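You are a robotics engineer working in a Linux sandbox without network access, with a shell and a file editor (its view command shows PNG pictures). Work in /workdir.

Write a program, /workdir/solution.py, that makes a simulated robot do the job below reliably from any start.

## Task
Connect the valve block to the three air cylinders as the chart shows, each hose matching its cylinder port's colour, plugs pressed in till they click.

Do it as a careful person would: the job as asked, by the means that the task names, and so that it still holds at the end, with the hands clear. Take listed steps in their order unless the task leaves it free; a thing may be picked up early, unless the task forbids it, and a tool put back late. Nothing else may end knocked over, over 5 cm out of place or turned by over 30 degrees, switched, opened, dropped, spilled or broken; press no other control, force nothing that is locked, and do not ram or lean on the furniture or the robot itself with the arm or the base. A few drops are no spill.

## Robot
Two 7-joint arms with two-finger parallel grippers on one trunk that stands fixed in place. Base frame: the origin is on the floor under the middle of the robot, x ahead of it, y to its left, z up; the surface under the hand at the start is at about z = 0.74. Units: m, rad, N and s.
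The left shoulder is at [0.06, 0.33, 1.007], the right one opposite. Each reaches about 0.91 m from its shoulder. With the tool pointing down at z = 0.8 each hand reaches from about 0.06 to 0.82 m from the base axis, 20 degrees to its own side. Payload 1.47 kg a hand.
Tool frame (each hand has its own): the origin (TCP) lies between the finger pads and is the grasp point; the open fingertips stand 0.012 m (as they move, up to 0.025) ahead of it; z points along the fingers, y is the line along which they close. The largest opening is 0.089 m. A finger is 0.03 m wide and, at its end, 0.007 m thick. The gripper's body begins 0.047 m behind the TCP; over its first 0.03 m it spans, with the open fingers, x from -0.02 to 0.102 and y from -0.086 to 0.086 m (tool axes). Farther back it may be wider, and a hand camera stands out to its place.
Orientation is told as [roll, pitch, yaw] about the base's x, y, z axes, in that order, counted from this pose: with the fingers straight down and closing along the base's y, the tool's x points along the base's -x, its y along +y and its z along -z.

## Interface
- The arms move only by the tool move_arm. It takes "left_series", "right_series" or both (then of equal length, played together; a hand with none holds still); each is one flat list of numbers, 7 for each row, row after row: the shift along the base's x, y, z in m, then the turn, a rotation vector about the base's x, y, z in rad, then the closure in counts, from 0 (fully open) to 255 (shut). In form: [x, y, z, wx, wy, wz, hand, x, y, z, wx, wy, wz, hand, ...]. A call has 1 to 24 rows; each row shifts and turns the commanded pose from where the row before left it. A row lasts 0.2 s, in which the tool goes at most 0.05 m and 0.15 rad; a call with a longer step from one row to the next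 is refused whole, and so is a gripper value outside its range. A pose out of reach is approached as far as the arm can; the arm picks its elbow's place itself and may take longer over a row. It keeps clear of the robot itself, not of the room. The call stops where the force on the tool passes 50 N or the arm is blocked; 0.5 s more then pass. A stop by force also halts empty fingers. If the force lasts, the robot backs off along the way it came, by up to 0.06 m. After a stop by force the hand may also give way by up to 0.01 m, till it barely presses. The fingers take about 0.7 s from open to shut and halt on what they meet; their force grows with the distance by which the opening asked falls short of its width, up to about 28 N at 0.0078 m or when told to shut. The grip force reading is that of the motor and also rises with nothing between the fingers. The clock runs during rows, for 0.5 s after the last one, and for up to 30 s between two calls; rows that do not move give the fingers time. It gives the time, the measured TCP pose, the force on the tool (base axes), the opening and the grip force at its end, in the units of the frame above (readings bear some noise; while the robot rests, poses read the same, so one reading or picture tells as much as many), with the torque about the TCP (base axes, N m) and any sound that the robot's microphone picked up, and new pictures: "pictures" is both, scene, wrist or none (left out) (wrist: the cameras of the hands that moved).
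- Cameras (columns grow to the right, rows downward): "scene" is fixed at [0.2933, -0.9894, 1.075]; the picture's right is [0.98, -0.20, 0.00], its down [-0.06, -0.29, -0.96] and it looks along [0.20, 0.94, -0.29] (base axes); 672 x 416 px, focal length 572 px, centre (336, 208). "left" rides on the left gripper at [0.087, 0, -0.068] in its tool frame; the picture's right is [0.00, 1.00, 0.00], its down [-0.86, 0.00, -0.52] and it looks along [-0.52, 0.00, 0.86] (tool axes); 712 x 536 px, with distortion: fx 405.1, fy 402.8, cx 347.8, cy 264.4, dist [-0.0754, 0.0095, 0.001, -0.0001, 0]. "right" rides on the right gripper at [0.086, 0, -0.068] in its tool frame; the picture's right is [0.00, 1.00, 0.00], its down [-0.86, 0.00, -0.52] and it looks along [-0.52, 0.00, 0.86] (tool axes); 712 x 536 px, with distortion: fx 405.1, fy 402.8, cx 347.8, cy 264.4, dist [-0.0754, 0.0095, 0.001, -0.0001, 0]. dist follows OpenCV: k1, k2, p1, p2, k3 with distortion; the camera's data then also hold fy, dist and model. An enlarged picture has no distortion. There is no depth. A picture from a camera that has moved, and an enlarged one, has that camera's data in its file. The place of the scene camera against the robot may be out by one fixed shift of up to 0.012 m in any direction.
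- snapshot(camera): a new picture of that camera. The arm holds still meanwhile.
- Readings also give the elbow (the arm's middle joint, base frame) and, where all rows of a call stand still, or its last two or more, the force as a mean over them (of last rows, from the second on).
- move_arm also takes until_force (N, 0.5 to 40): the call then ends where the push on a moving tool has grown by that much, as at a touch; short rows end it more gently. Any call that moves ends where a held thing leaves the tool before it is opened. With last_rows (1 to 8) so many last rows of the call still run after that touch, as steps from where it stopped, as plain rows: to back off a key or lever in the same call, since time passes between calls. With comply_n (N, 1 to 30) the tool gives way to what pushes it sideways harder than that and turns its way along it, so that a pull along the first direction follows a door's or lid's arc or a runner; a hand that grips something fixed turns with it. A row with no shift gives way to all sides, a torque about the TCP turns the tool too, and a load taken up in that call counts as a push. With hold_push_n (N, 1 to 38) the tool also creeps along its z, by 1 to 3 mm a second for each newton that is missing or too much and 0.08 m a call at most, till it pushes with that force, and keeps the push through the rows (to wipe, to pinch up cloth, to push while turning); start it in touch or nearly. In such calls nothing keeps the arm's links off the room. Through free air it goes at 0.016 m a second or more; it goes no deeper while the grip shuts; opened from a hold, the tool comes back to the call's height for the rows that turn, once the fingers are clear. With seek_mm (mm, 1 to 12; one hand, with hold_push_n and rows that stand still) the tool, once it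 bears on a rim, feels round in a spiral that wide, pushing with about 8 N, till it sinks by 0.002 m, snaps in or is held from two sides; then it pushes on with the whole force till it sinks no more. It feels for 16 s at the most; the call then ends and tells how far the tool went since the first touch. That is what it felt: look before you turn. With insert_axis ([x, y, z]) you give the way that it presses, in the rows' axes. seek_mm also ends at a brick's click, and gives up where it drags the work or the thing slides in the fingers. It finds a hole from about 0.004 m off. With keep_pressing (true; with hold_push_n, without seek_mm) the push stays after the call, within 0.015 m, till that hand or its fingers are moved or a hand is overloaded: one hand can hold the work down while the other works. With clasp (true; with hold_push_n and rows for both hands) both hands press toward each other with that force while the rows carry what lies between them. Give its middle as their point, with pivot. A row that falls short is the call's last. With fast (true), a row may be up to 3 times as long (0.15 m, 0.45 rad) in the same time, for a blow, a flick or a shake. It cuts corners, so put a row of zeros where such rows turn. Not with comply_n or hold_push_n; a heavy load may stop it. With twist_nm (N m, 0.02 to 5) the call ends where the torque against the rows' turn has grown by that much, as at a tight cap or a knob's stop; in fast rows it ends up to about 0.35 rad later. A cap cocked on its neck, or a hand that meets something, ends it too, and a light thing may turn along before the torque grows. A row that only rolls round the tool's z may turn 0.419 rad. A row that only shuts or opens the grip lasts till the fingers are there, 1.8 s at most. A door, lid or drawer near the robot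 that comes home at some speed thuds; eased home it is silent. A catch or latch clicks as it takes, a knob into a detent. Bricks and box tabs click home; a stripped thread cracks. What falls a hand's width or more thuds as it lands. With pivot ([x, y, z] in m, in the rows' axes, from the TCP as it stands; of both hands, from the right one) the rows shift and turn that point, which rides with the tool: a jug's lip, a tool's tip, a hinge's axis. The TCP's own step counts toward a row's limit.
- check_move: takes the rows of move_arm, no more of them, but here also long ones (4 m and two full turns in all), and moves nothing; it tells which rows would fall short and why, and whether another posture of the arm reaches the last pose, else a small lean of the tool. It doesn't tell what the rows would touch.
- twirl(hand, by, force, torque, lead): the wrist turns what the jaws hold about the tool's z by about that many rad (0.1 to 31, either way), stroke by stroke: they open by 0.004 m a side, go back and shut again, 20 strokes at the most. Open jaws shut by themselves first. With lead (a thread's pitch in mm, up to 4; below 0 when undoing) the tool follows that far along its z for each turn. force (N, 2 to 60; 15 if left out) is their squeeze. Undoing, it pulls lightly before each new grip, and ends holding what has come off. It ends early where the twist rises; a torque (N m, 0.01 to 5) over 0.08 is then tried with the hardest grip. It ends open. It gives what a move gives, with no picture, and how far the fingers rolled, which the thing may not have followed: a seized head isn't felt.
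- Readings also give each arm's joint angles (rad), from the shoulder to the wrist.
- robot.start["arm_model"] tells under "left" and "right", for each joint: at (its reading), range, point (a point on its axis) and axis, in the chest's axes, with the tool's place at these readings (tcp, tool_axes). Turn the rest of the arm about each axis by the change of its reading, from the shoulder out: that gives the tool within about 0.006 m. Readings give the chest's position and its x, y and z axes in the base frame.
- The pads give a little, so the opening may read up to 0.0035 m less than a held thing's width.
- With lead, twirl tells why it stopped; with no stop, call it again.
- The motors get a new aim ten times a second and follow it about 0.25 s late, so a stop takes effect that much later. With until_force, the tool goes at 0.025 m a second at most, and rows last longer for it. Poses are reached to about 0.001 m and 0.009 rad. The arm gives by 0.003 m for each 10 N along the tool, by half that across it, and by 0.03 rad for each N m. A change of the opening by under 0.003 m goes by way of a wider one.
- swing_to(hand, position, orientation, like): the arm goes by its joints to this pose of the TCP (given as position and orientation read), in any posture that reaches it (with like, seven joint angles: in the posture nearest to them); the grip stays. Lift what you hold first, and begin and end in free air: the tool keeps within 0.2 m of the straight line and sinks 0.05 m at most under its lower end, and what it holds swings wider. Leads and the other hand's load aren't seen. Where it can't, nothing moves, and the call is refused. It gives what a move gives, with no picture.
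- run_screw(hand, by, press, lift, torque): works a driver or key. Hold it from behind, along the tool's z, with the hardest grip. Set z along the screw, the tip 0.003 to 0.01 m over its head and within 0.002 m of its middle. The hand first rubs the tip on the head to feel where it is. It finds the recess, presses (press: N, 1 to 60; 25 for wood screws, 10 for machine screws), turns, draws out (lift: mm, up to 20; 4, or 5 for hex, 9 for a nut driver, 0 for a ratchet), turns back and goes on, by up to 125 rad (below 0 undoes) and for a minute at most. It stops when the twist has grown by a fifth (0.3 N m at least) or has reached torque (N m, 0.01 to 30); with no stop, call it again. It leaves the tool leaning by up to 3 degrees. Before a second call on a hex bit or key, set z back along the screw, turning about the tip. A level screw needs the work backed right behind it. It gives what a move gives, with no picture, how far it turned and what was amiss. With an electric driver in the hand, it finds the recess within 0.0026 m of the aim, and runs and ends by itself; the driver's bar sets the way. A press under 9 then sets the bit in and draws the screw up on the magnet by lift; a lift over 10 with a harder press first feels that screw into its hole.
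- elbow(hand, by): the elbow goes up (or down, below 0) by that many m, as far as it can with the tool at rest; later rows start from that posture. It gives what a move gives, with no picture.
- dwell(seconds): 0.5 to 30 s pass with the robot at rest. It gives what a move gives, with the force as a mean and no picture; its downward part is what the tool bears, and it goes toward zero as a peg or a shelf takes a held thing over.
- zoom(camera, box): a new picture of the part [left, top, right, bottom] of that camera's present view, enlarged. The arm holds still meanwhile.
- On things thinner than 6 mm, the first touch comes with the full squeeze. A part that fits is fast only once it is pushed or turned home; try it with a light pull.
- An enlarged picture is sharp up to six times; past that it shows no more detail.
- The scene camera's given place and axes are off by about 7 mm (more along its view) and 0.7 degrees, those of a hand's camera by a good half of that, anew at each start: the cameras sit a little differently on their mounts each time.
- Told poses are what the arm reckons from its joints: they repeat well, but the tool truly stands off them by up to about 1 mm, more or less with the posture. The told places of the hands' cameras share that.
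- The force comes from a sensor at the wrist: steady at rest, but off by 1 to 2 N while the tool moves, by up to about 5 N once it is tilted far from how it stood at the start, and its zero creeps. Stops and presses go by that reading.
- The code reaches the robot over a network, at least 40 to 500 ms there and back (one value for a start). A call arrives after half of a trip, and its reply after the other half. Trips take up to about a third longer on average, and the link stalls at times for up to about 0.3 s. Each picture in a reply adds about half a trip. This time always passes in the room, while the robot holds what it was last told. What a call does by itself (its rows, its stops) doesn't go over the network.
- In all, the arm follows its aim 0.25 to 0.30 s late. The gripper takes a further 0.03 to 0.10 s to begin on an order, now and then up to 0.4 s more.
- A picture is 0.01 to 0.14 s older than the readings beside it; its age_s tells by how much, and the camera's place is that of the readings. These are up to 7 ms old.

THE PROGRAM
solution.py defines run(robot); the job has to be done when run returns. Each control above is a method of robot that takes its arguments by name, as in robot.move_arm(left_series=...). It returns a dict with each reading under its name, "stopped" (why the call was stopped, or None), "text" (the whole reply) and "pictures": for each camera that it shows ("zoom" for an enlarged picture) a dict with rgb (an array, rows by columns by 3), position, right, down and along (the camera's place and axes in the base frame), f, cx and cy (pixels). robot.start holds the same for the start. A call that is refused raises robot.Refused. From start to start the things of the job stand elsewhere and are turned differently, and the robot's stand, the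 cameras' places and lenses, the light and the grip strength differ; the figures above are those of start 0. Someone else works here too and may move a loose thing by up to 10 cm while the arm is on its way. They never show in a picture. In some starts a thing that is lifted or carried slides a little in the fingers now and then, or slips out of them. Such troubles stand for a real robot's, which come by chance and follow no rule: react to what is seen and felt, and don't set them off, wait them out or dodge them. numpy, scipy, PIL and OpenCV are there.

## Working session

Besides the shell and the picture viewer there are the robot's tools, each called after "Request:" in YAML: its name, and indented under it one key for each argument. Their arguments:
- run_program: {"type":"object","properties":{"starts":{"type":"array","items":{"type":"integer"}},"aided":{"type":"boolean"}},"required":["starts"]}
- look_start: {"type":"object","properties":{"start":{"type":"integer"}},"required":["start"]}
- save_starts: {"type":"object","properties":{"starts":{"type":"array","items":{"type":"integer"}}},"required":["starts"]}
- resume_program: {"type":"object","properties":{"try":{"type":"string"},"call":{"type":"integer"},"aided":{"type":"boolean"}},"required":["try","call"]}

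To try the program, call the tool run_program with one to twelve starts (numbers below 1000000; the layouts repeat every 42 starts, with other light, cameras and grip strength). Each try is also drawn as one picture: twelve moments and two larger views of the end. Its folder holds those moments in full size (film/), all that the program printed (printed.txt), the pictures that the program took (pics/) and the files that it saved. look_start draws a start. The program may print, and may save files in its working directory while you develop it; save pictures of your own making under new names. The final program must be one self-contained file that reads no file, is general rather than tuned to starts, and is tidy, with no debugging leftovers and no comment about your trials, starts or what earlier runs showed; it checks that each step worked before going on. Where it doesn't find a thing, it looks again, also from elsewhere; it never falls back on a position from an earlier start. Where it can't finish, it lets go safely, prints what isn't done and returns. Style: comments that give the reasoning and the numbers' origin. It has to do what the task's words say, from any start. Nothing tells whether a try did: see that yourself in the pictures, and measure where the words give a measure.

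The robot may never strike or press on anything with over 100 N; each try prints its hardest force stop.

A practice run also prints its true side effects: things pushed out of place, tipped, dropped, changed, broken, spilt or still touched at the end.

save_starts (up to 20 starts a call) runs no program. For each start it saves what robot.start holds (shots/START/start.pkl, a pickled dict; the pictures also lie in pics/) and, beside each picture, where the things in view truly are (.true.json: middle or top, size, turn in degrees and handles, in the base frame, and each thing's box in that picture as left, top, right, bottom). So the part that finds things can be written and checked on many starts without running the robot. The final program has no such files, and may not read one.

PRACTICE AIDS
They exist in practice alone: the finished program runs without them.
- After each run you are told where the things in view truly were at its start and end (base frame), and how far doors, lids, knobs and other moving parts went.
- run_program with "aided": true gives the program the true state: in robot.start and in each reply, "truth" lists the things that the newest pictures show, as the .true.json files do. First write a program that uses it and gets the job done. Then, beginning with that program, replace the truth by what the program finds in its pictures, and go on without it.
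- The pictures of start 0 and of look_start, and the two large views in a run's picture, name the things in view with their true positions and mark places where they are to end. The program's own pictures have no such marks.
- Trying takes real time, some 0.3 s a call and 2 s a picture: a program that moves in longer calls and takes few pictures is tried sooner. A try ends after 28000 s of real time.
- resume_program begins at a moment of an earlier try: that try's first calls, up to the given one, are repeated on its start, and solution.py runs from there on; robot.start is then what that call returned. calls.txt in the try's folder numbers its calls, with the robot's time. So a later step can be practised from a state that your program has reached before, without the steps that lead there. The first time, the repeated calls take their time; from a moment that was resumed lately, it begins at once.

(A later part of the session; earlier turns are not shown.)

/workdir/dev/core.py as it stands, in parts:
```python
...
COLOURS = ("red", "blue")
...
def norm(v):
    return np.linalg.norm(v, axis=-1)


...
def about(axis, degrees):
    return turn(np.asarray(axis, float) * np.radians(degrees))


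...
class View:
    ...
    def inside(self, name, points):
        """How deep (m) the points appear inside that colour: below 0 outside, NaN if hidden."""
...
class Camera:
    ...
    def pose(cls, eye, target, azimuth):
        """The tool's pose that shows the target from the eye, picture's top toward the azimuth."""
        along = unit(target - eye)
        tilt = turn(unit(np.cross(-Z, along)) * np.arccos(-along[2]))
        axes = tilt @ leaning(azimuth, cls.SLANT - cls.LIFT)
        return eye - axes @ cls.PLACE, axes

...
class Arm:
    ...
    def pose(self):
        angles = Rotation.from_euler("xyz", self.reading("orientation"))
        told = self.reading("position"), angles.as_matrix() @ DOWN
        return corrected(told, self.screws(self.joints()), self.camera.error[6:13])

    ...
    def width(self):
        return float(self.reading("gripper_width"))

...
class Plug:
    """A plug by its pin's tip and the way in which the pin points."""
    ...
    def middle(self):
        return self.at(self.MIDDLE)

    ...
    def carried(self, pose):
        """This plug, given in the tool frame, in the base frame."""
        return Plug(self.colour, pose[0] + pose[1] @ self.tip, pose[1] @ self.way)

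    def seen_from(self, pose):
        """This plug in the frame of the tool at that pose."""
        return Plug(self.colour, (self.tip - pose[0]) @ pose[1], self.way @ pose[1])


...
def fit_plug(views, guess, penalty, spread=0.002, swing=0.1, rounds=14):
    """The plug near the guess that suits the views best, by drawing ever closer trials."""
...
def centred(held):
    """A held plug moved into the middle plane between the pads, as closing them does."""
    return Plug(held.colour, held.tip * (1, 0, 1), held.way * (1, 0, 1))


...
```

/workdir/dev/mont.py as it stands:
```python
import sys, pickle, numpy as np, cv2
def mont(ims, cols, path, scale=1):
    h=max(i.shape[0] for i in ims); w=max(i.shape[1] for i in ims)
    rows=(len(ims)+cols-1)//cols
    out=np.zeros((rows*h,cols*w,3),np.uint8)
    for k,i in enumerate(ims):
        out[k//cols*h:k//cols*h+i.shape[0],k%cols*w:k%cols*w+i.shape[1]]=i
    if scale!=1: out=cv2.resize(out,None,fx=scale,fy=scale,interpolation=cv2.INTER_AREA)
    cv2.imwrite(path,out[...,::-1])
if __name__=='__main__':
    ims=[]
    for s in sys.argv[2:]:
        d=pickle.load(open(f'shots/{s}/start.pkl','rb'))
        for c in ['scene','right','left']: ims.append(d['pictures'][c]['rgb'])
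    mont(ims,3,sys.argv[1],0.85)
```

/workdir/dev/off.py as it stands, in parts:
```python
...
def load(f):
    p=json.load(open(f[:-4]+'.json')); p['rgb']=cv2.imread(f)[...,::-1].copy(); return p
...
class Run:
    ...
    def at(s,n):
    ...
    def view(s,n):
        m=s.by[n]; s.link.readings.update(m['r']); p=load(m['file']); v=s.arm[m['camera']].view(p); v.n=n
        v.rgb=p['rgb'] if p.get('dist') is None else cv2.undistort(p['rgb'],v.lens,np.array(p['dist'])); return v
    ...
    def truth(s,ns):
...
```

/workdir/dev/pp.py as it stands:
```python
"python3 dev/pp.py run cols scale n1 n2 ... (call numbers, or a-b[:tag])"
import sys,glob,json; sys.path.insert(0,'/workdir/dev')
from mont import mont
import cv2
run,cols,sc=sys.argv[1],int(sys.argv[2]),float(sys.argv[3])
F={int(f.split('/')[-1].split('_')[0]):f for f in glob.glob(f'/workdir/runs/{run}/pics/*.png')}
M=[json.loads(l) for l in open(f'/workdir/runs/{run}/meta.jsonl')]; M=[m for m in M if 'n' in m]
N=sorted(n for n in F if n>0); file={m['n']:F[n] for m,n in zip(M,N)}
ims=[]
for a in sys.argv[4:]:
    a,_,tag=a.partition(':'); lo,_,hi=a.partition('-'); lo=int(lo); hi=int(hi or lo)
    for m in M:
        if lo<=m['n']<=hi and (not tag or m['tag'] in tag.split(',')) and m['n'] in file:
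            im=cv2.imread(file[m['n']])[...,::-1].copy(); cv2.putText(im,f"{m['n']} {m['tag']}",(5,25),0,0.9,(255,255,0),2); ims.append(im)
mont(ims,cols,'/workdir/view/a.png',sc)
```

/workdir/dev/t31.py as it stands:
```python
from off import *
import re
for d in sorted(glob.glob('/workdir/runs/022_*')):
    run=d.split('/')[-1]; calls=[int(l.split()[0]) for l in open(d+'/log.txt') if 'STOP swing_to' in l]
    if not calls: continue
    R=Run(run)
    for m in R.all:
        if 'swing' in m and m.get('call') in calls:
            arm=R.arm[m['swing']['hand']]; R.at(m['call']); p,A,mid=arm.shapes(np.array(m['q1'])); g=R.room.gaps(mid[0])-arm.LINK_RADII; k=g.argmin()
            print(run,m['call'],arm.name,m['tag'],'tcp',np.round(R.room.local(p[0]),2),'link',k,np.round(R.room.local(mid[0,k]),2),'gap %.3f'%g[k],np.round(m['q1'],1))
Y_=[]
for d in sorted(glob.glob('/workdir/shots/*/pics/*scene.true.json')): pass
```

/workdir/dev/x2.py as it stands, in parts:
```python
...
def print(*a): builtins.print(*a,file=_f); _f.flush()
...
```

View /workdir/view/a.png

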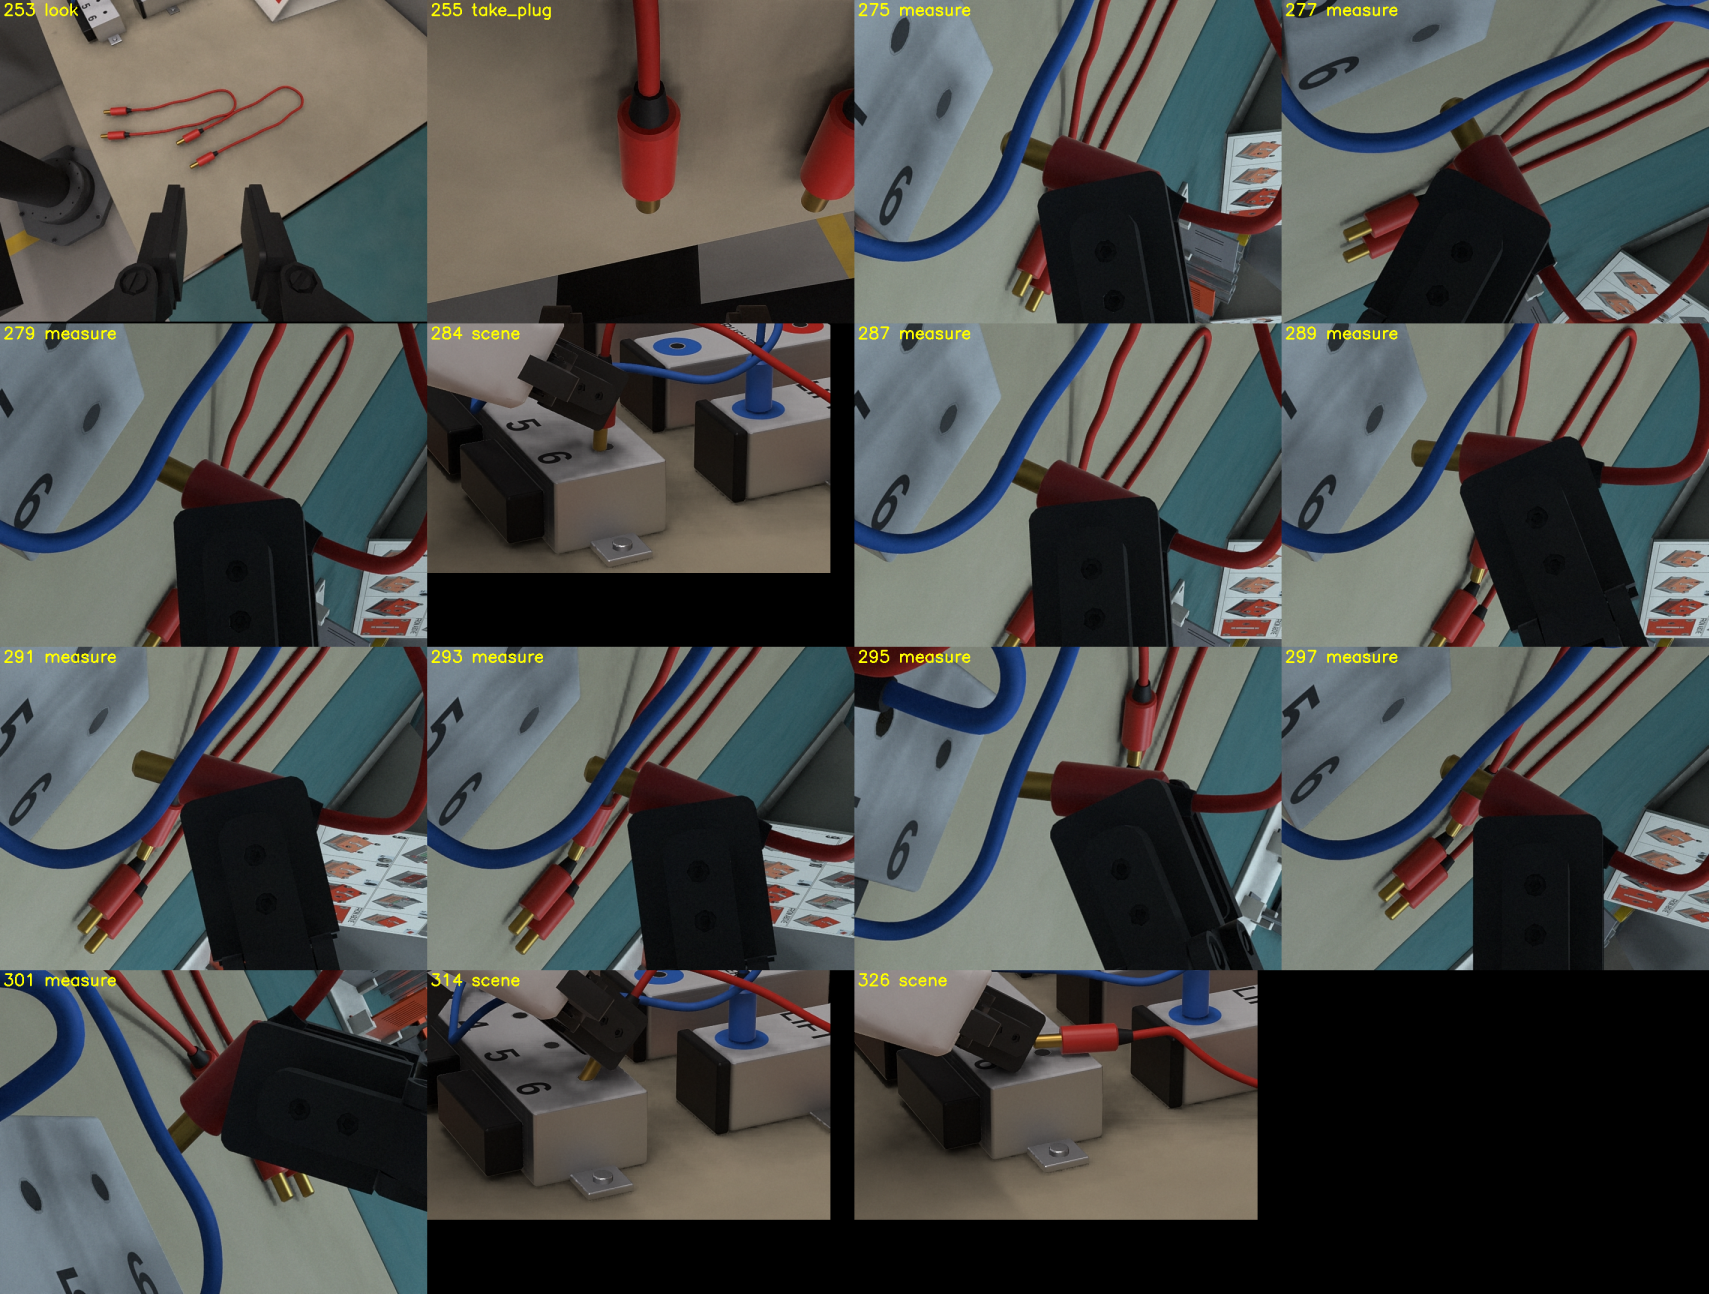

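```bash
cd /workdir/dev; grep -v -e "hose m" -e rises -e felt ../runs/023_start24/log.txt | awk '$1>=41' | cut -c1-230 | grep -v -e "shut w" -e refit | head -80
```

```text
  52   75.9    look blue
  72  118.1     POSTURE [ 0.39 -1.16 -0.05  2.72 -0.06  1.1  -0.13] [-0.04 -1.9   0.45  2.75  0.33  1.34  0.56]
  72  118.1     EARLY [0.322 0.245 1.072] for [0.226 0.223 1.135]
  72  118.1     STOP swing_to stopped (left hand): the arm was blocked (forearm on something outside); the commanded pose is now the measured one [] [0.6, 0.2, -0.3]
  72  118.1       travel: the left arm was stopped on its way [-0.11  0.3   1.07] to [-0.2   0.28  1.14]
  72  118.1    shift ('blue', '< [0.35  0.095 0.748] [-0.99  0.12 -0.11] 1.13>', 0.2)
  73  128.1     POSTURE [ 0.41 -1.1  -0.06  2.69 -0.08  1.09 -0.19] [ 0.72  0.29  0.03  2.02 -0.19  0.82 -1.65]
  73  128.1     EARLY [0.331 0.24  1.072] for [ 0.459 -0.006  0.856]
  73  128.1     STOP swing_to stopped (left hand): the arm was blocked; the commanded pose is now the measured one [] [0.1, 0.5, -0.1]
  73  128.1       travel: the left arm was stopped on its way [-0.1   0.29  1.07] to [0.03 0.05 0.86]
  73  128.1    TROUBLE the left arm was stopped on its way
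  73  128.1    look blue
  89  154.3     REFUSED swing_to was refused: it found no way there; nothing moved left [ 0.93  0.   -0.04  2.02 -0.14  1.23  2.69] [ 1.52  1.08 -0.2   1.   -0.58  2.01  2.92]
  90  156.5     REFUSED swing_to was refused: it found no way there; nothing moved left [ 1.22  0.55 -0.11  1.51 -0.36  1.63  2.8 ] [ 1.52  1.08 -0.2   1.   -0.58  2.01  2.92]
  91  157.9     REFUSED swing_to was refused: it found no way there; nothing moved left [ 1.35  0.81 -0.13  1.26 -0.49  1.82  2.87] [ 1.52  1.08 -0.2   1.   -0.58  2.01  2.92]
  92  160.2       travel: the left arm was stopped on its way [-0.11 -0.06  0.87] to [-0.13 -0.07  0.86]
  94  163.1    shift ('blue', '< [0.35  0.094 0.749] [-0.98  0.11 -0.18] 0.95>', 0.2)
 100  187.4     lay_down ('left', array([0.08 , 0.152, 0.051]))
 111  228.0       laid [0.6097 0.3883 0.8213]
 112  228.0    connect (6, ('valve', 1))
 112  228.0     take_plug ('right', '< [ 0.373 -0.292  0.748] [-0.96  0.26 -0.09] 0.74>', 'angle 56', array([0. , 0.2, 0. , 2.3, 0.1, 1.2, 0.2]))
 119  242.0       held [-23.3   0.   44.1] [-0.83  0.    0.56] w 0.0136
 129  287.1     press_in (('valve', 1), 10, array([ 1. , -0. ,  0.1,  2.6, -1.8,  0.7,  2.5]))
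 132  293.5         watch misfit 1.35 sight [-0.01 -1.   -0.05] 0.24
 134  296.7         watch misfit 1.22 sight [-0.4  -0.92 -0.03] 0.23
 134  296.7        measured d [ 0.1  0.  -0.8] dpitch -0.2  err [-0.1 -0.9 -0.4] tilt 1/0
 143  306.1        PRESS right True depth 13.0 off along -1.6 across -1.5 Fend [ 1.7  3.  -0.4] | 3/1 4/7 8/3 10/5 11/8 12/11 15/10S 15/-0
 144  306.1      let_go 
 149  314.4    look red
 163  342.6      free end [('valve', 1)] [([0.1, -0.19, 0.75], [0.1, -0.9, -0.4])]
 163  342.6    connect (1, ('red', 0))
 163  342.6     take_plug ('right', '< [ 0.524 -0.246  0.754] [ 0.14 -0.91 -0.39] 0.67>', 'angle 56', array([ 0.3,  0.2,  0. ,  2.2, -0.3,  0.8, -1.3]))
 170  369.8       held [-25.    0.   40.8] [-0.83 -0.    0.56] w 0.014
 178  402.9     press_in (('red', 0), 40, array([ 0.4,  0.3,  0. ,  2.6, -0.3, -0.7,  0.1]))
 181  413.0         watch misfit 1.33 sight [-0.02 -0.9  -0.43] 0.23
 181  413.0        measured d [-1.4  0.   2.1] dpitch -0.1  err [ 0.2 -0.3 -1.4] tilt 1/0
 191  423.2        PRESS right True depth 15.0 off along -0.6 across -0.9 Fend [1.6 1.3 3.4] | 5/0 6/3 8/3 12/3 13/6 14/8 14/11 18/10S 18/3
 192  423.2      let_go 
 197  433.8    look blue
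 216  473.3     POSTURE [ 0.34 -1.15 -0.05  2.88  0.69  0.3   0.59] [ 0.1  -1.9  -0.14  3.02  0.14  1.2  -0.11]
 216  473.3     EARLY [0.403 0.224 1.16 ] for [0.266 0.279 1.074]
 216  473.3     STOP swing_to stopped (left hand): the arm was blocked (forearm on something outside); the commanded pose is now the measured one [] [0.9, 0.9, -0.3]
 216  473.3       travel: the left arm was stopped on its way [-0.03  0.28  1.16] to [-0.16  0.33  1.07]
 216  473.3    connect (6, ('valve', 2))
 216  473.3     take_plug ('left', '< [0.377 0.179 0.747] [-1.    0.05 -0.  ] 0.88>', 'angle 56', array([0.3, 0.3, 0. , 2.1, 0.2, 1.3, 0.2]))
 224  494.9       held [-23.4  -0.   43.9] [-0.83 -0.    0.56] w 0.014
 236  546.8     press_in (('valve', 2), 10, array([ 1.3,  0.2, -0. ,  2.3, -1.3,  1. ,  2.4]))
 239  553.1         watch misfit 1.27 sight [-0.09  0.93 -0.36] 0.32
 239  553.1        measured d [-2.4  0.  -1.9] dpitch -0.3  err [-0.7  0.  -0.1] tilt 1/0
 252  566.1        PRESS left False depth 17.4 off along -2.9 across -0.3 Fend [ 5.5 -6.9 -3.6] | 5/-2 8/-2 11/-1 12/2 13/5 14/9 15/13 17/15 20/15 22/17 22/23 21/-4
 264  578.2        PRESS left False depth 16.1 off along -4.7 across 0.9 Fend [ 4.4 -6.6  0.1] | 1/4 1/9 2/14 2/19 6/18 8/19 8/25 7/0
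 268  581.1         watch misfit 1.23 sight [-0.09  0.93 -0.36] 0.31
 268  581.1        measured d [6.8 0.  1. ] dpitch 7.0  err [-0.4  0.8 -0.1] tilt 7/7
 270  582.7         watch misfit 1.24 sight [-0.09  0.93 -0.36] 0.32
 270  582.7        measured d [-0.1 -0.   1.2] dpitch -0.2  err [0.2 0.8 0. ] tilt 3/0
 282  594.8        PRESS left False depth 13.5 off along -2.9 across -0.1 Fend [ 4.6 -7.9 -4.4] | 4/1 5/4 9/3 11/6 12/8 13/12 15/14 16/19 17/21 17/27 16/-4
 290  603.2        PRESS left True depth 10.1 off along -0.9 across 0.9 Fend [ 4.3 -5.3  0.2] | 1/4 1/10 4/12S 4/0
 291  603.2      let_go 
 296  612.0   ENOUGH real 996 s
```

```bash
cd /workdir/dev; sed -n '238,254p' ../runs/023_start24/calls.txt | cut -c1-260; ls ../runs/023_start24; python3 pp.py 023_start24 3 0.8 237-296
```

```text
238 553.1 s swing_to
239 553.3 s zoom
240 554.7 s move_arm
241 555.6 s move_arm
242 556.5 s move_arm
243 557.5 s move_arm
244 558.5 s move_arm
245 559.4 s move_arm
246 560.3 s move_arm
247 561.3 s move_arm
248 562.2 s move_arm
249 563.3 s move_arm
250 564.2 s move_arm
251 565.2 s move_arm
252 566.1 s move_arm
253 566.3 s zoom
254 568.4 s move_arm
calls.txt
film
film.png
log.txt
meta.jsonl
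pics
printed.txt
solution.py
```

View /workdir/view/a.png

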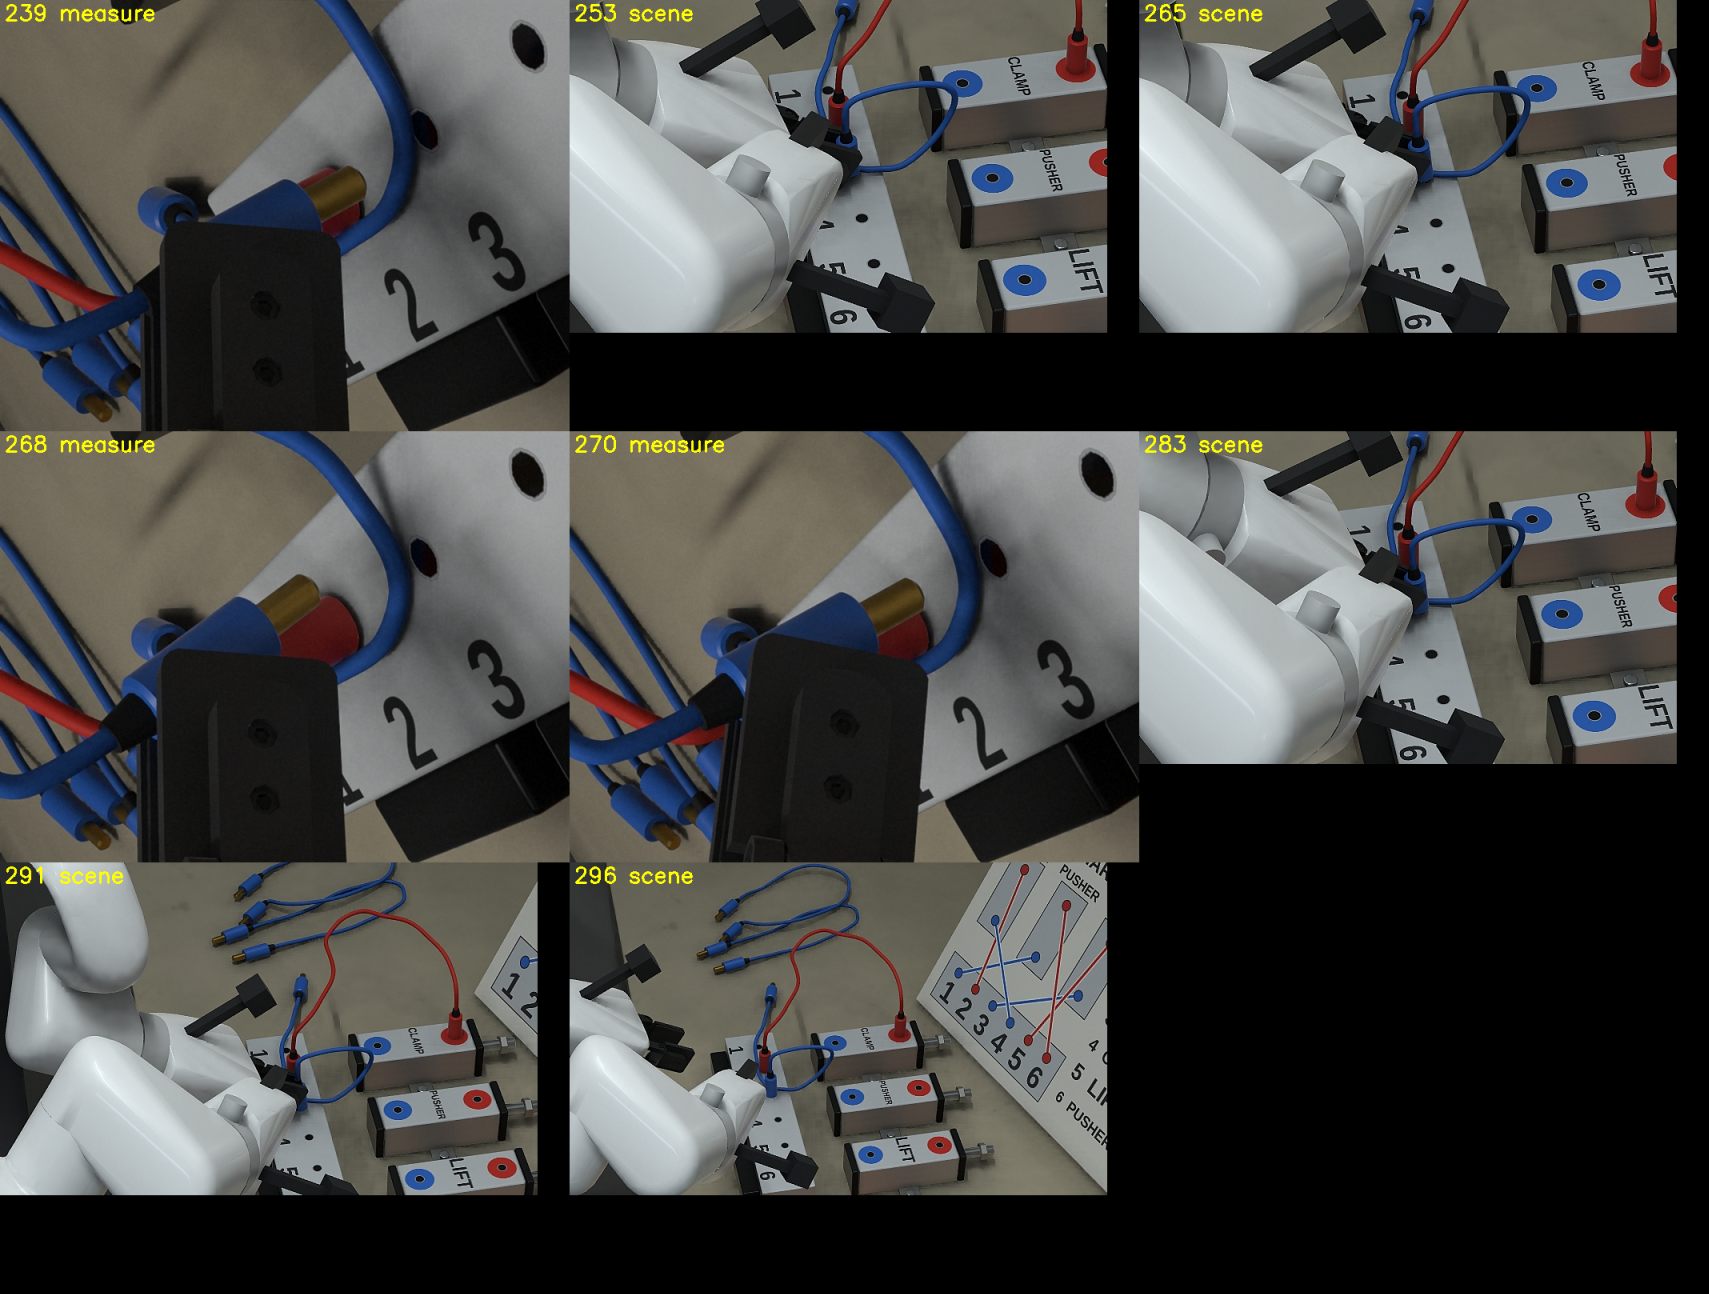

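```bash
cd /workdir/runs; cat 017_*/log.txt 022_*/log.txt 023_*/log.txt | grep -c "PRESS.*True"; grep "PRESS.*False" 017_*/log.txt 022_*/log.txt 023_*/log.txt | sed -e 's/log.txt://' -e 's/  */ /g' | cut -c1-190; grep -c BLIND 017_*/log.txt 022_*/log.txt 023_*/log.txt | grep -v ":0"; cat 017_*/log.txt 022_*/log.txt 023_*/log.txt | grep -c "measured d"; cd ../dev; sed -i 's/022_\*/023_*/' t31.py; sed -i 's/np.round(m\[.q1.\],1))/np.round(m["q1"],1),"elbow",np.round(mid[0,0],2),"wrist",np.round(mid[0,6],2))/' t31.py; python3 t31.py;  sed -i 's/023_\*/022_*/' t31.py; python3 t31.py
```

```text
65
022_start11/ 417 944.9 PRESS left False depth -0.7 off along -2.8 across 0.2 Fend [1.5 0.4 1.4] | 2/2 2/6 3/8 3/1
022_start22/ 133 277.6 PRESS right False depth -1.0 off along -0.3 across -0.1 Fend [-0.6 0.4 2.8] | 2/3 2/5 2/8 3/3
022_start22/ 142 287.4 PRESS right False depth -1.2 off along -0.5 across 2.0 Fend [1. 1. 2.8] | 1/3 1/6 1/8 1/3
022_start22/ 542 1193.0 PRESS right False depth -0.6 off along -2.4 across -1.1 Fend [-0.4 0.1 0.1] | 1/4 1/8 -1/0
022_start24/ 103 212.4 PRESS right False depth -0.3 off along -2.5 across -1.2 Fend [-0.3 0.8 -0.8] | 0/5 1/8 -2/-1
022_start24/ 111 219.2 PRESS right False depth -1.3 off along -1.2 across -0.5 Fend [-0.1 -0.2 0.2] | 1/6 1/9 -1/0
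022_start24/ 266 509.2 PRESS left False depth -0.1 off along -2.8 across -0.3 Fend [-0.2 0.3 -0.2] | 1/3 2/6 2/9 1/-0
022_start24/ 275 517.1 PRESS left False depth -1.9 off along -0.5 across 2.3 Fend [ 0.6 -1.2 1.8] | 1/4 1/7 1/10 1/2
022_start24/ 284 525.2 PRESS left False depth -0.6 off along -0.6 across -0.6 Fend [ 2.5 -1.7 -1.6] | 1/2 2/6 2/8 3/-2
022_start24/ 293 533.4 PRESS left False depth -1.9 off along -1.7 across 1.2 Fend [-0.6 -0.4 -0.2] | 1/4 1/7 1/10 1/-0
022_start7/ 228 443.4 PRESS left False depth -1.3 off along 0.4 across 1.7 Fend [ 1.4 -0.7 -0.8] | 1/4 1/7 0/-1
022_start7/ 236 449.9 PRESS left False depth -1.4 off along -2.0 across 2.5 Fend [ 0.4 -0.3 -1.4] | 1/4 1/9 -1/-1
022_start7/ 544 1008.1 PRESS left False depth 1.2 off along -1.1 across -0.7 Fend [ 4.3 -1.2 -1. ] | 3/2 4/6 4/8 4/-1
022_start7/ 557 1019.1 PRESS left False depth -1.4 off along -1.2 across -0.4 Fend [ 0.4 -0.3 0. ] | 1/4 1/7 1/10 1/0
022_start7/ 639 1157.1 PRESS right False depth 0.3 off along -3.4 across 1.1 Fend [0.2 0. 0.3] | 1/3 2/6 2/9 2/0
022_start7/ 921 1711.6 PRESS left False depth 2.3 off along 0.9 across -0.5 Fend [ 2.7 0.2 -0.6] | 3/1 3/5 4/7 3/-1
022_start7/ 931 1719.9 PRESS left False depth 2.6 off along 2.4 across 0.1 Fend [ 2.7 -0.8 0.9] | 1/3 3/5 4/6 5/8 4/1
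022_start7/ 941 1728.0 PRESS left False depth 2.8 off along 2.6 across -0.8 Fend [ 2.4 -1. 0.1] | 2/2 3/4 4/6 5/9 5/0
022_start7/ 951 1736.5 PRESS left False depth 3.0 off along 4.8 across -0.6 Fend [ 3.4 -1.1 0. ] | 2/2 5/4 5/6 6/8 5/0
022_start7/ 971 1766.5 PRESS left False depth 0.1 off along -0.2 across -1.1 Fend [ 0.4 -0.6 1.8] | 1/3 2/7 3/8 2/2
023_start22/ 180 427.0 PRESS left False depth 2.5 off along -1.1 across 1.3 Fend [ 1.2 -1.3 0.9] | 3/0 4/5 4/8 4/1
023_start22/ 265 630.5 PRESS left False depth 1.0 off along -1.3 across -0.4 Fend [ 0.8 -0.4 2.7] | 1/1 2/5 2/9 2/3
023_start24/ 252 566.1 PRESS left False depth 17.4 off along -2.9 across -0.3 Fend [ 5.5 -6.9 -3.6] | 5/-2 8/-2 11/-1 12/2 13/5 14/9 15/13 17/15 20/15 22/17 22/23 21/-4
023_start24/ 264 578.2 PRESS left False depth 16.1 off along -4.7 across 0.9 Fend [ 4.4 -6.6 0.1] | 1/4 1/9 2/14 2/19 6/18 8/19 8/25 7/0
023_start24/ 282 594.8 PRESS left False depth 13.5 off along -2.9 across -0.1 Fend [ 4.6 -7.9 -4.4] | 4/1 5/4 9/3 11/6 12/8 13/12 15/14 16/19 17/21 17/27 16/-4
023_start34/ 269 567.8 PRESS left False depth 0.8 off along 1.6 across -1.4 Fend [ 0.8 -1.6 3.1] | 3/2 5/2 5/4 6/8 6/3
023_start5/ 283 702.4 PRESS right False depth -0.1 off along -0.2 across 0.2 Fend [1.1 0.1 1.3] | 1/4 1/8 1/1
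023_start5/ 313 742.2 PRESS right False depth 11.8 off along 11.7 across 0.5 Fend [8.9 5.2 0.3] | 3/1 4/4 6/6 7/10 8/11 9/14 10/15 12/19 13/20 14/24 14/0
023_start5/ 325 756.7 PRESS right False depth 17.2 off along -10.4 across -5.2 Fend [1.2 1.2 2.9] | 4/0 6/2 6/7 6/12 6/17 7/22 7/25 6/3
017_start15/log.txt:3
017_start5/log.txt:1
022_start7/log.txt:2
023_start5/log.txt:2
195
023_start24 72 left look tcp [-0.11  0.3   1.07] link 0 [-0.6   0.48  1.17] gap -0.019 [ 0.4 -1.2 -0.1  2.7 -0.1  1.1 -0.1] elbow [-0.17  0.43  1.17] wrist [0.15 0.31 1.25]
023_start24 73 left shift tcp [-0.1   0.29  1.07] link 0 [-0.59  0.48  1.19] gap -0.021 [ 0.4 -1.1 -0.1  2.7 -0.1  1.1 -0.2] elbow [-0.16  0.43  1.19] wrist [0.16 0.3  1.26]
023_start24 216 left look tcp [-0.03  0.28  1.16] link 0 [-0.6   0.47  1.17] gap -0.008 [ 0.3 -1.2 -0.1  2.9  0.7  0.3  0.6] elbow [-0.17  0.41  1.17] wrist [0.16 0.31 1.2 ]
022_start11 327 left measure tcp [0.12 0.23 0.85] link 0 [-0.23  0.47  1.18] gap -0.015 [-0.2  0.8  0.2  1.8  1.5  1.2 -1.4] elbow [0.3  0.37 1.18] wrist [0.56 0.35 0.94]
022_start11 439 left look tcp [-0.1   0.3   1.09] link 0 [-0.59  0.48  1.27] gap -0.022 [ 0.4 -0.6  0.   2.4 -0.   0.9  0.1] elbow [-0.06  0.38  1.27] wrist [0.27 0.25 1.28]
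022_start22 267 right connect tcp [-0.05 -0.06  0.87] link 6 [-0.29 -0.12  0.92] gap 0.117 [ 1.1  0.5  0.   2.4  0.9 -0.9 -0.1] elbow [ 0.16 -0.16  1.23] wrist [ 0.24 -0.02  0.92]
022_start22 269 right lay_down tcp [-0.05 -0.06  0.9 ] link 6 [-0.24 -0.19  1.02] gap 0.176 [ 0.6  0.2  0.2  2.5  0.3 -0.3  0.3] elbow [ 0.14 -0.26  1.29] wrist [ 0.29 -0.1   1.02]
022_start22 274 right look tcp [-0.04 -0.06  0.93] link 6 [-0.23 -0.21  1.04] gap 0.197 [ 0.5  0.1  0.3  2.5  0.1 -0.3  0.4] elbow [ 0.13 -0.28  1.29] wrist [ 0.3  -0.12  1.04]
022_start22 304 right lay_down tcp [-0.01 -0.31  1.01] link 0 [-0.45 -0.42  1.3 ] gap 0.240 [ 0.2 -0.1  0.   2.1 -0.   1.   0. ] elbow [ 0.08 -0.32  1.3 ] wrist [ 0.41 -0.23  1.25]
022_start24 190 left look tcp [-0.09  0.28  1.07] link 0 [-0.59  0.48  1.18] gap -0.020 [ 0.4 -1.1 -0.   2.7 -0.   1.   0.3] elbow [-0.16  0.43  1.18] wrist [0.16 0.3  1.25]
022_start34 434 left measure tcp [0.12 0.24 0.86] link 0 [-0.23  0.47  1.19] gap -0.013 [-0.2  0.7  0.2  1.8  1.5  1.3 -1.3] elbow [0.29 0.37 1.19] wrist [0.56 0.35 0.96]
022_start34 435 left measure tcp [0.14 0.25 0.85] link 0 [-0.23  0.47  1.18] gap -0.008 [-0.2  0.8  0.2  1.7  1.4  1.2 -1.6] elbow [0.3  0.36 1.18] wrist [0.58 0.36 0.97]
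022_start5 368 left look tcp [0.03 0.28 0.9 ] link 8 [0.1  0.18 1.04] gap 0.210 [ 0.2  0.6  0.   1.5 -0.5  1.6 -0.2] elbow [0.26 0.28 1.22] wrist [0.59 0.21 1.12]
022_start5 369 left look tcp [0.21 0.39 1.07] link 8 [0.18 0.39 1.26] gap 0.099 [-0.1  0.8 -0.1  0.7  0.   1.6  1. ] elbow [0.3  0.36 1.18] wrist [0.62 0.42 1.3 ]
022_start7 288 left lay_down tcp [-0.02  0.16  0.92] link 0 [-0.38  0.24  1.27] gap 0.216 [ 0.3  0.3 -0.1  1.7  0.   1.3  2.6] elbow [0.2  0.29 1.27] wrist [0.53 0.2  1.18]
022_start7 1384 left lay_down tcp [0.16 0.19 0.85] link 8 [0.05 0.29 0.96] gap 0.131 [ 0.1  0.6 -0.   1.8  1.7  0.5  0.1] elbow [0.27 0.32 1.22] wrist [0.56 0.3  1.03]
```

```bash
cd /workdir/dev; cp -r p p_v023b; cat > t34.py <<'E'
"cache of watcher views with truth"
from off import *
out=[]
for d in sorted(glob.glob('/workdir/runs/017_*')+glob.glob('/workdir/runs/022_*')+glob.glob('/workdir/runs/023_*')):
    run=d.split('/')[-1]
    try: R=Run(run)
    except Exception as e: print(run,e); continue
    k=0
    for m in R.M:
        if m['tag']!='measure' or not m['r'].get('truth') or 'file' not in m: continue
        R.at(m['n']); v=R.view(m['n']); arm=R.arm[m['camera']].other; pose=arm.pose()
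        T=[p for p in R.truth([m['n']]) if norm(p.middle()-pose[0])<0.04 and p.raw['tilt']<40]
        if not T or arm.width()<0.01: continue
        t=min(T,key=lambda p:norm(p.middle()-pose[0])); t=Plug(t.colour,t.tip,t.way)
        out.append((run,m['n'],t.colour,t.tip,t.way)); k+=1
    print(run,k,end='; ')
pickle.dump(out,open('watch.pkl','wb')); print(len(out))
E
OMP_NUM_THREADS=1 python3 t34.py
```

```text
017_start0 10; 017_start15 26; 017_start21 9; 017_start3 8; 017_start5 10; 017_start9 16; 022_start11 7; 022_start13 0; 022_start15 0; 022_start21 0; 022_start22 12; 022_start24 11; 022_start3 3; 022_start31 0; 022_start34 5; 022_start41 0; 022_start5 7; 022_start7 34; 023_start11 1; 023_start22 6; 023_start24 6; 023_start34 5; 023_start5 14; 023_start7 1; 191
```

```bash
cd /workdir/dev; cat > t35.py <<'E'
from off import *
import core
W=pickle.load(open('watch.pkl','rb')); runs={}; rows=[]
half=int(sys.argv[1])
for i,(run,n,c,tip,way) in enumerate(W):
    if i%2!=half: continue
    R=runs.get(run) or runs.setdefault(run,Run(run)); R.at(n); v=R.view(n); arm=R.arm[R.by[n]['camera']].other; pose=arm.pose(); T=Plug(c,tip,way)
    rng=np.random.default_rng(i); h=centred(T.seen_from(pose)); S=about(Y,rng.normal(0,4)); h=Plug(c,h.tip+rng.normal(0,.002,3)*(1,0,1),S@h.way)
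    guess,across=h.carried(pose),pose[1][:,1]
    def penalty(tips, ways):
        off = (tips - Plug.MIDDLE * ways - pose[0]) @ across
        return 0.04 * ((off / 0.0007) ** 2 + (ways @ across / 0.03) ** 2 + (norm(tips - guess.tip) / 0.01) ** 2)
    res=[]
    for var in range(2):
        if var==1:
            o=COLOURS[1-COLOURS.index(c)]; m=cv2.dilate((v.maps[o]>0.5).astype(np.uint8),np.ones((9,9)))[::2,::2]; v.screen[:m.shape[0],:m.shape[1]][m>0]=0
        p=fit_plug([v],guess,penalty,0.004,0.2,20)
        b=v.inside('brass',p.at(np.array([.002,.005,.008,.011])))
        pinned=(b[:2]>0.001).all(); ok=p.misfit<1.55 and pinned and abs(v.axes[:,2]@across)>0.4
        a=np.cross(across,Z); e=p.tip-T.tip
        res.append((ok,p.misfit,(b>0.001).sum(),e@a*1e3,e[2]*1e3,np.degrees(np.cross(T.way,p.way)@across),abs(v.axes[:,2]@across)))
    rows.append((run,n,res))
pickle.dump(rows,open(f'w{half}.pkl','wb'))
E
export OMP_NUM_THREADS=1; python3 t35.py 0 & python3 t35.py 1; wait; python3 - <<'E'
import pickle,numpy as np
rows=sorted(pickle.load(open('/workdir/dev/w0.pkl','rb'))+pickle.load(open('/workdir/dev/w1.pkl','rb')))
for var in range(2):
    A=np.array([r[2][var] for r in rows],float); ok=A[:,0]>0
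    print(var,ok.sum(),len(A),'rms',np.sqrt((A[ok,3:6]**2).mean(0)).round(2),'median',np.median(A[ok,3:6],0).round(2),'misfit q',np.percentile(A[ok,1],[10,50,75,90]).round(2))
for r in rows:
    if any(x[0] and (abs(x[3])>1.5 or abs(x[4])>2.5 or abs(x[5])>5) for x in r[2]) or r[2][0][0]!=r[2][1][0]: print(r[0],r[1],*[np.round(np.array(x,float),1).tolist()+[round(x[1],2)] for x in r[2]])
E
```

```text
0 162 191 rms [1.25 0.88 5.15] median [ 0.02 -0.15  0.31] misfit q [1.16 1.24 1.3  1.36]
1 155 191 rms [1.16 0.75 3.74] median [ 0.04 -0.13  0.26] misfit q [1.17 1.24 1.3  1.33]
017_start15 149 [1.0, 1.5, 3.0, -1.6, 1.5, 12.6, 0.7, np.float64(1.49)] [1.0, 1.5, 3.0, -1.6, 1.5, 12.6, 0.7, np.float64(1.49)]
017_start15 668 [1.0, 1.5, 2.0, 0.4, -0.2, 27.2, 0.8, np.float64(1.46)] [0.0, 1.2, 1.0, 1.4, 0.0, -2.6, 0.8, np.float64(1.22)]
017_start15 710 [1.0, 1.4, 3.0, -1.7, 0.6, 5.3, 1.0, np.float64(1.43)] [0.0, 1.3, 2.0, -0.1, 0.3, 0.6, 1.0, np.float64(1.35)]
017_start21 163 [1.0, 1.2, 3.0, 7.6, -0.9, -19.1, 0.8, np.float64(1.16)] [1.0, 1.5, 3.0, 5.2, -0.0, -5.6, 0.8, np.float64(1.5)]
017_start5 261 [1.0, 1.3, 3.0, 2.2, -0.1, 0.1, 0.8, np.float64(1.27)] [1.0, 1.3, 3.0, 2.2, -0.1, 0.1, 0.8, np.float64(1.27)]
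017_start5 314 [1.0, 1.3, 2.0, 2.0, -0.4, 0.5, 0.6, np.float64(1.26)] [1.0, 1.3, 2.0, 2.0, -0.4, 0.5, 0.6, np.float64(1.26)]
017_start9 224 [1.0, 1.1, 3.0, 1.5, -0.0, -0.9, 0.9, np.float64(1.15)] [1.0, 1.2, 3.0, 1.6, -0.0, -1.0, 0.9, np.float64(1.19)]
017_start9 340 [1.0, 1.2, 2.0, -3.3, -1.1, 6.4, 0.8, np.float64(1.22)] [1.0, 1.2, 2.0, -3.3, -1.1, 6.4, 0.8, np.float64(1.22)]
017_start9 621 [1.0, 1.4, 3.0, 0.6, 0.4, 5.5, 0.9, np.float64(1.41)] [1.0, 1.4, 3.0, 0.6, 0.5, 5.4, 0.9, np.float64(1.41)]
017_start9 626 [1.0, 1.2, 3.0, 1.7, -1.5, -0.1, 0.9, np.float64(1.25)] [1.0, 1.2, 3.0, 1.8, -1.6, -0.2, 0.9, np.float64(1.25)]
017_start9 657 [1.0, 1.1, 4.0, 1.6, 0.0, 1.1, 0.9, np.float64(1.15)] [1.0, 1.1, 4.0, 1.6, 0.0, 1.1, 0.9, np.float64(1.15)]
022_start11 329 [1.0, 1.3, 3.0, -0.6, -0.6, 5.4, 0.4, np.float64(1.28)] [1.0, 1.3, 3.0, -0.6, -0.6, 5.4, 0.4, np.float64(1.28)]
022_start11 421 [1.0, 1.2, 4.0, -1.8, -1.1, 5.4, 0.8, np.float64(1.2)] [1.0, 1.2, 4.0, -1.8, -1.0, 5.6, 0.8, np.float64(1.2)]
022_start22 137 [1.0, 1.2, 3.0, -1.7, 0.5, 4.1, 0.7, np.float64(1.24)] [1.0, 1.2, 3.0, -1.7, 0.5, 4.1, 0.7, np.float64(1.24)]
022_start22 222 [1.0, 1.3, 3.0, 3.0, -0.6, -6.0, 0.8, np.float64(1.28)] [1.0, 1.3, 3.0, 3.1, -0.6, -6.1, 0.8, np.float64(1.27)]
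022_start24 261 [1.0, 1.3, 3.0, 2.0, 0.3, -0.8, 0.7, np.float64(1.28)] [1.0, 1.3, 3.0, 2.0, 0.3, -0.8, 0.7, np.float64(1.28)]
022_start24 270 [1.0, 1.2, 4.0, -0.9, 0.1, 5.6, 0.7, np.float64(1.19)] [1.0, 1.2, 4.0, -0.9, 0.1, 5.6, 0.7, np.float64(1.19)]
022_start5 414 [1.0, 1.3, 3.0, 2.6, 0.3, -6.7, 1.0, np.float64(1.29)] [1.0, 1.3, 3.0, 2.0, 1.0, -5.7, 1.0, np.float64(1.29)]
022_start7 92 [1.0, 1.5, 3.0, -0.9, 2.9, 7.0, 0.9, np.float64(1.49)] [1.0, 1.5, 3.0, -0.9, 2.9, 7.0, 0.9, np.float64(1.49)]
022_start7 222 [1.0, 1.3, 3.0, 2.7, -0.2, -6.1, 1.0, np.float64(1.32)] [0.0, 1.4, 0.0, -6.2, 3.7, 16.4, 1.0, np.float64(1.37)]
022_start7 232 [1.0, 1.2, 4.0, 0.8, -0.5, -0.4, 1.0, np.float64(1.25)] [0.0, 1.4, 0.0, -6.7, -0.6, 20.2, 1.0, np.float64(1.36)]
022_start7 240 [1.0, 1.3, 4.0, -0.8, -0.3, 1.7, 1.0, np.float64(1.33)] [1.0, 1.3, 3.0, -1.5, -0.2, 4.7, 1.0, np.float64(1.32)]
022_start7 535 [1.0, 1.4, 2.0, -0.1, 1.0, 5.3, 0.8, np.float64(1.44)] [1.0, 1.3, 2.0, 0.8, 0.9, -3.1, 0.8, np.float64(1.31)]
022_start7 539 [1.0, 1.4, 3.0, 1.7, 0.4, -4.0, 0.9, np.float64(1.41)] [1.0, 1.3, 3.0, 1.4, 0.2, -2.4, 0.9, np.float64(1.32)]
022_start7 550 [1.0, 1.4, 2.0, 1.2, 0.1, -3.1, 0.7, np.float64(1.39)] [1.0, 1.3, 2.0, 1.7, 0.2, -4.6, 0.7, np.float64(1.3)]
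022_start7 925 [1.0, 1.4, 2.0, -0.7, -0.8, 17.3, 0.7, np.float64(1.36)] [1.0, 1.4, 2.0, -0.7, -0.8, 17.5, 0.7, np.float64(1.36)]
022_start7 935 [1.0, 1.3, 2.0, 0.2, -1.3, 1.6, 0.7, np.float64(1.3)] [1.0, 1.4, 2.0, -0.5, -0.8, 19.4, 0.7, np.float64(1.36)]
022_start7 945 [1.0, 1.4, 2.0, -1.1, -0.3, 18.2, 0.7, np.float64(1.36)] [1.0, 1.4, 2.0, -1.0, -0.4, 17.5, 0.7, np.float64(1.36)]
022_start7 955 [1.0, 1.3, 2.0, -1.3, -0.2, 26.0, 0.7, np.float64(1.34)] [1.0, 1.3, 2.0, 1.2, -0.5, -3.3, 0.7, np.float64(1.31)]
022_start7 1060 [1.0, 1.3, 2.0, 2.0, 0.2, -3.5, 0.7, np.float64(1.28)] [1.0, 1.3, 2.0, 2.0, 0.2, -3.5, 0.7, np.float64(1.28)]
022_start7 1328 [1.0, 1.3, 2.0, 2.1, -0.3, -4.7, 0.6, np.float64(1.34)] [1.0, 1.3, 2.0, 2.1, -0.3, -4.7, 0.6, np.float64(1.34)]
023_start22 175 [1.0, 1.3, 3.0, -0.5, -0.8, 1.1, 0.9, np.float64(1.33)] [0.0, 1.4, 0.0, -8.0, 3.8, 21.3, 0.9, np.float64(1.36)]
023_start22 184 [1.0, 1.3, 3.0, -0.4, -1.6, 0.1, 0.9, np.float64(1.32)] [0.0, 1.4, 0.0, -8.0, 0.3, 21.5, 0.9, np.float64(1.36)]
023_start22 260 [1.0, 1.3, 4.0, 2.6, -1.5, -5.6, 0.9, np.float64(1.28)] [1.0, 1.3, 4.0, 2.7, -1.5, -6.1, 0.9, np.float64(1.31)]
023_start24 268 [1.0, 1.2, 3.0, -5.0, -0.1, 13.9, 0.9, np.float64(1.23)] [1.0, 1.2, 3.0, -4.7, -0.1, 13.5, 0.9, np.float64(1.22)]
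023_start24 270 [1.0, 1.2, 3.0, -1.6, 0.0, 3.7, 0.9, np.float64(1.24)] [1.0, 1.2, 3.0, -1.1, 0.0, 2.3, 0.9, np.float64(1.23)]
023_start34 91 [1.0, 1.2, 4.0, -1.6, -0.0, 1.7, 1.0, np.float64(1.21)] [1.0, 1.2, 4.0, -1.6, -0.0, 1.7, 1.0, np.float64(1.21)]
023_start34 174 [1.0, 1.3, 4.0, -3.2, -0.8, 6.8, 0.7, np.float64(1.31)] [1.0, 1.3, 4.0, -3.2, -0.8, 6.8, 0.7, np.float64(1.31)]
023_start5 220 [1.0, 1.4, 3.0, 2.2, 0.8, -9.0, 0.9, np.float64(1.4)] [1.0, 1.4, 3.0, 2.1, 0.8, -9.1, 0.9, np.float64(1.36)]
023_start5 287 [1.0, 1.5, 2.0, -1.4, 5.9, 20.7, 1.0, np.float64(1.49)] [0.0, 1.3, 2.0, -0.1, -0.0, 0.3, 1.0, np.float64(1.29)]
023_start5 291 [1.0, 1.4, 2.0, 0.3, -0.2, 15.6, 1.0, np.float64(1.44)] [1.0, 1.3, 2.0, 1.0, -0.1, 1.9, 1.0, np.float64(1.29)]
```

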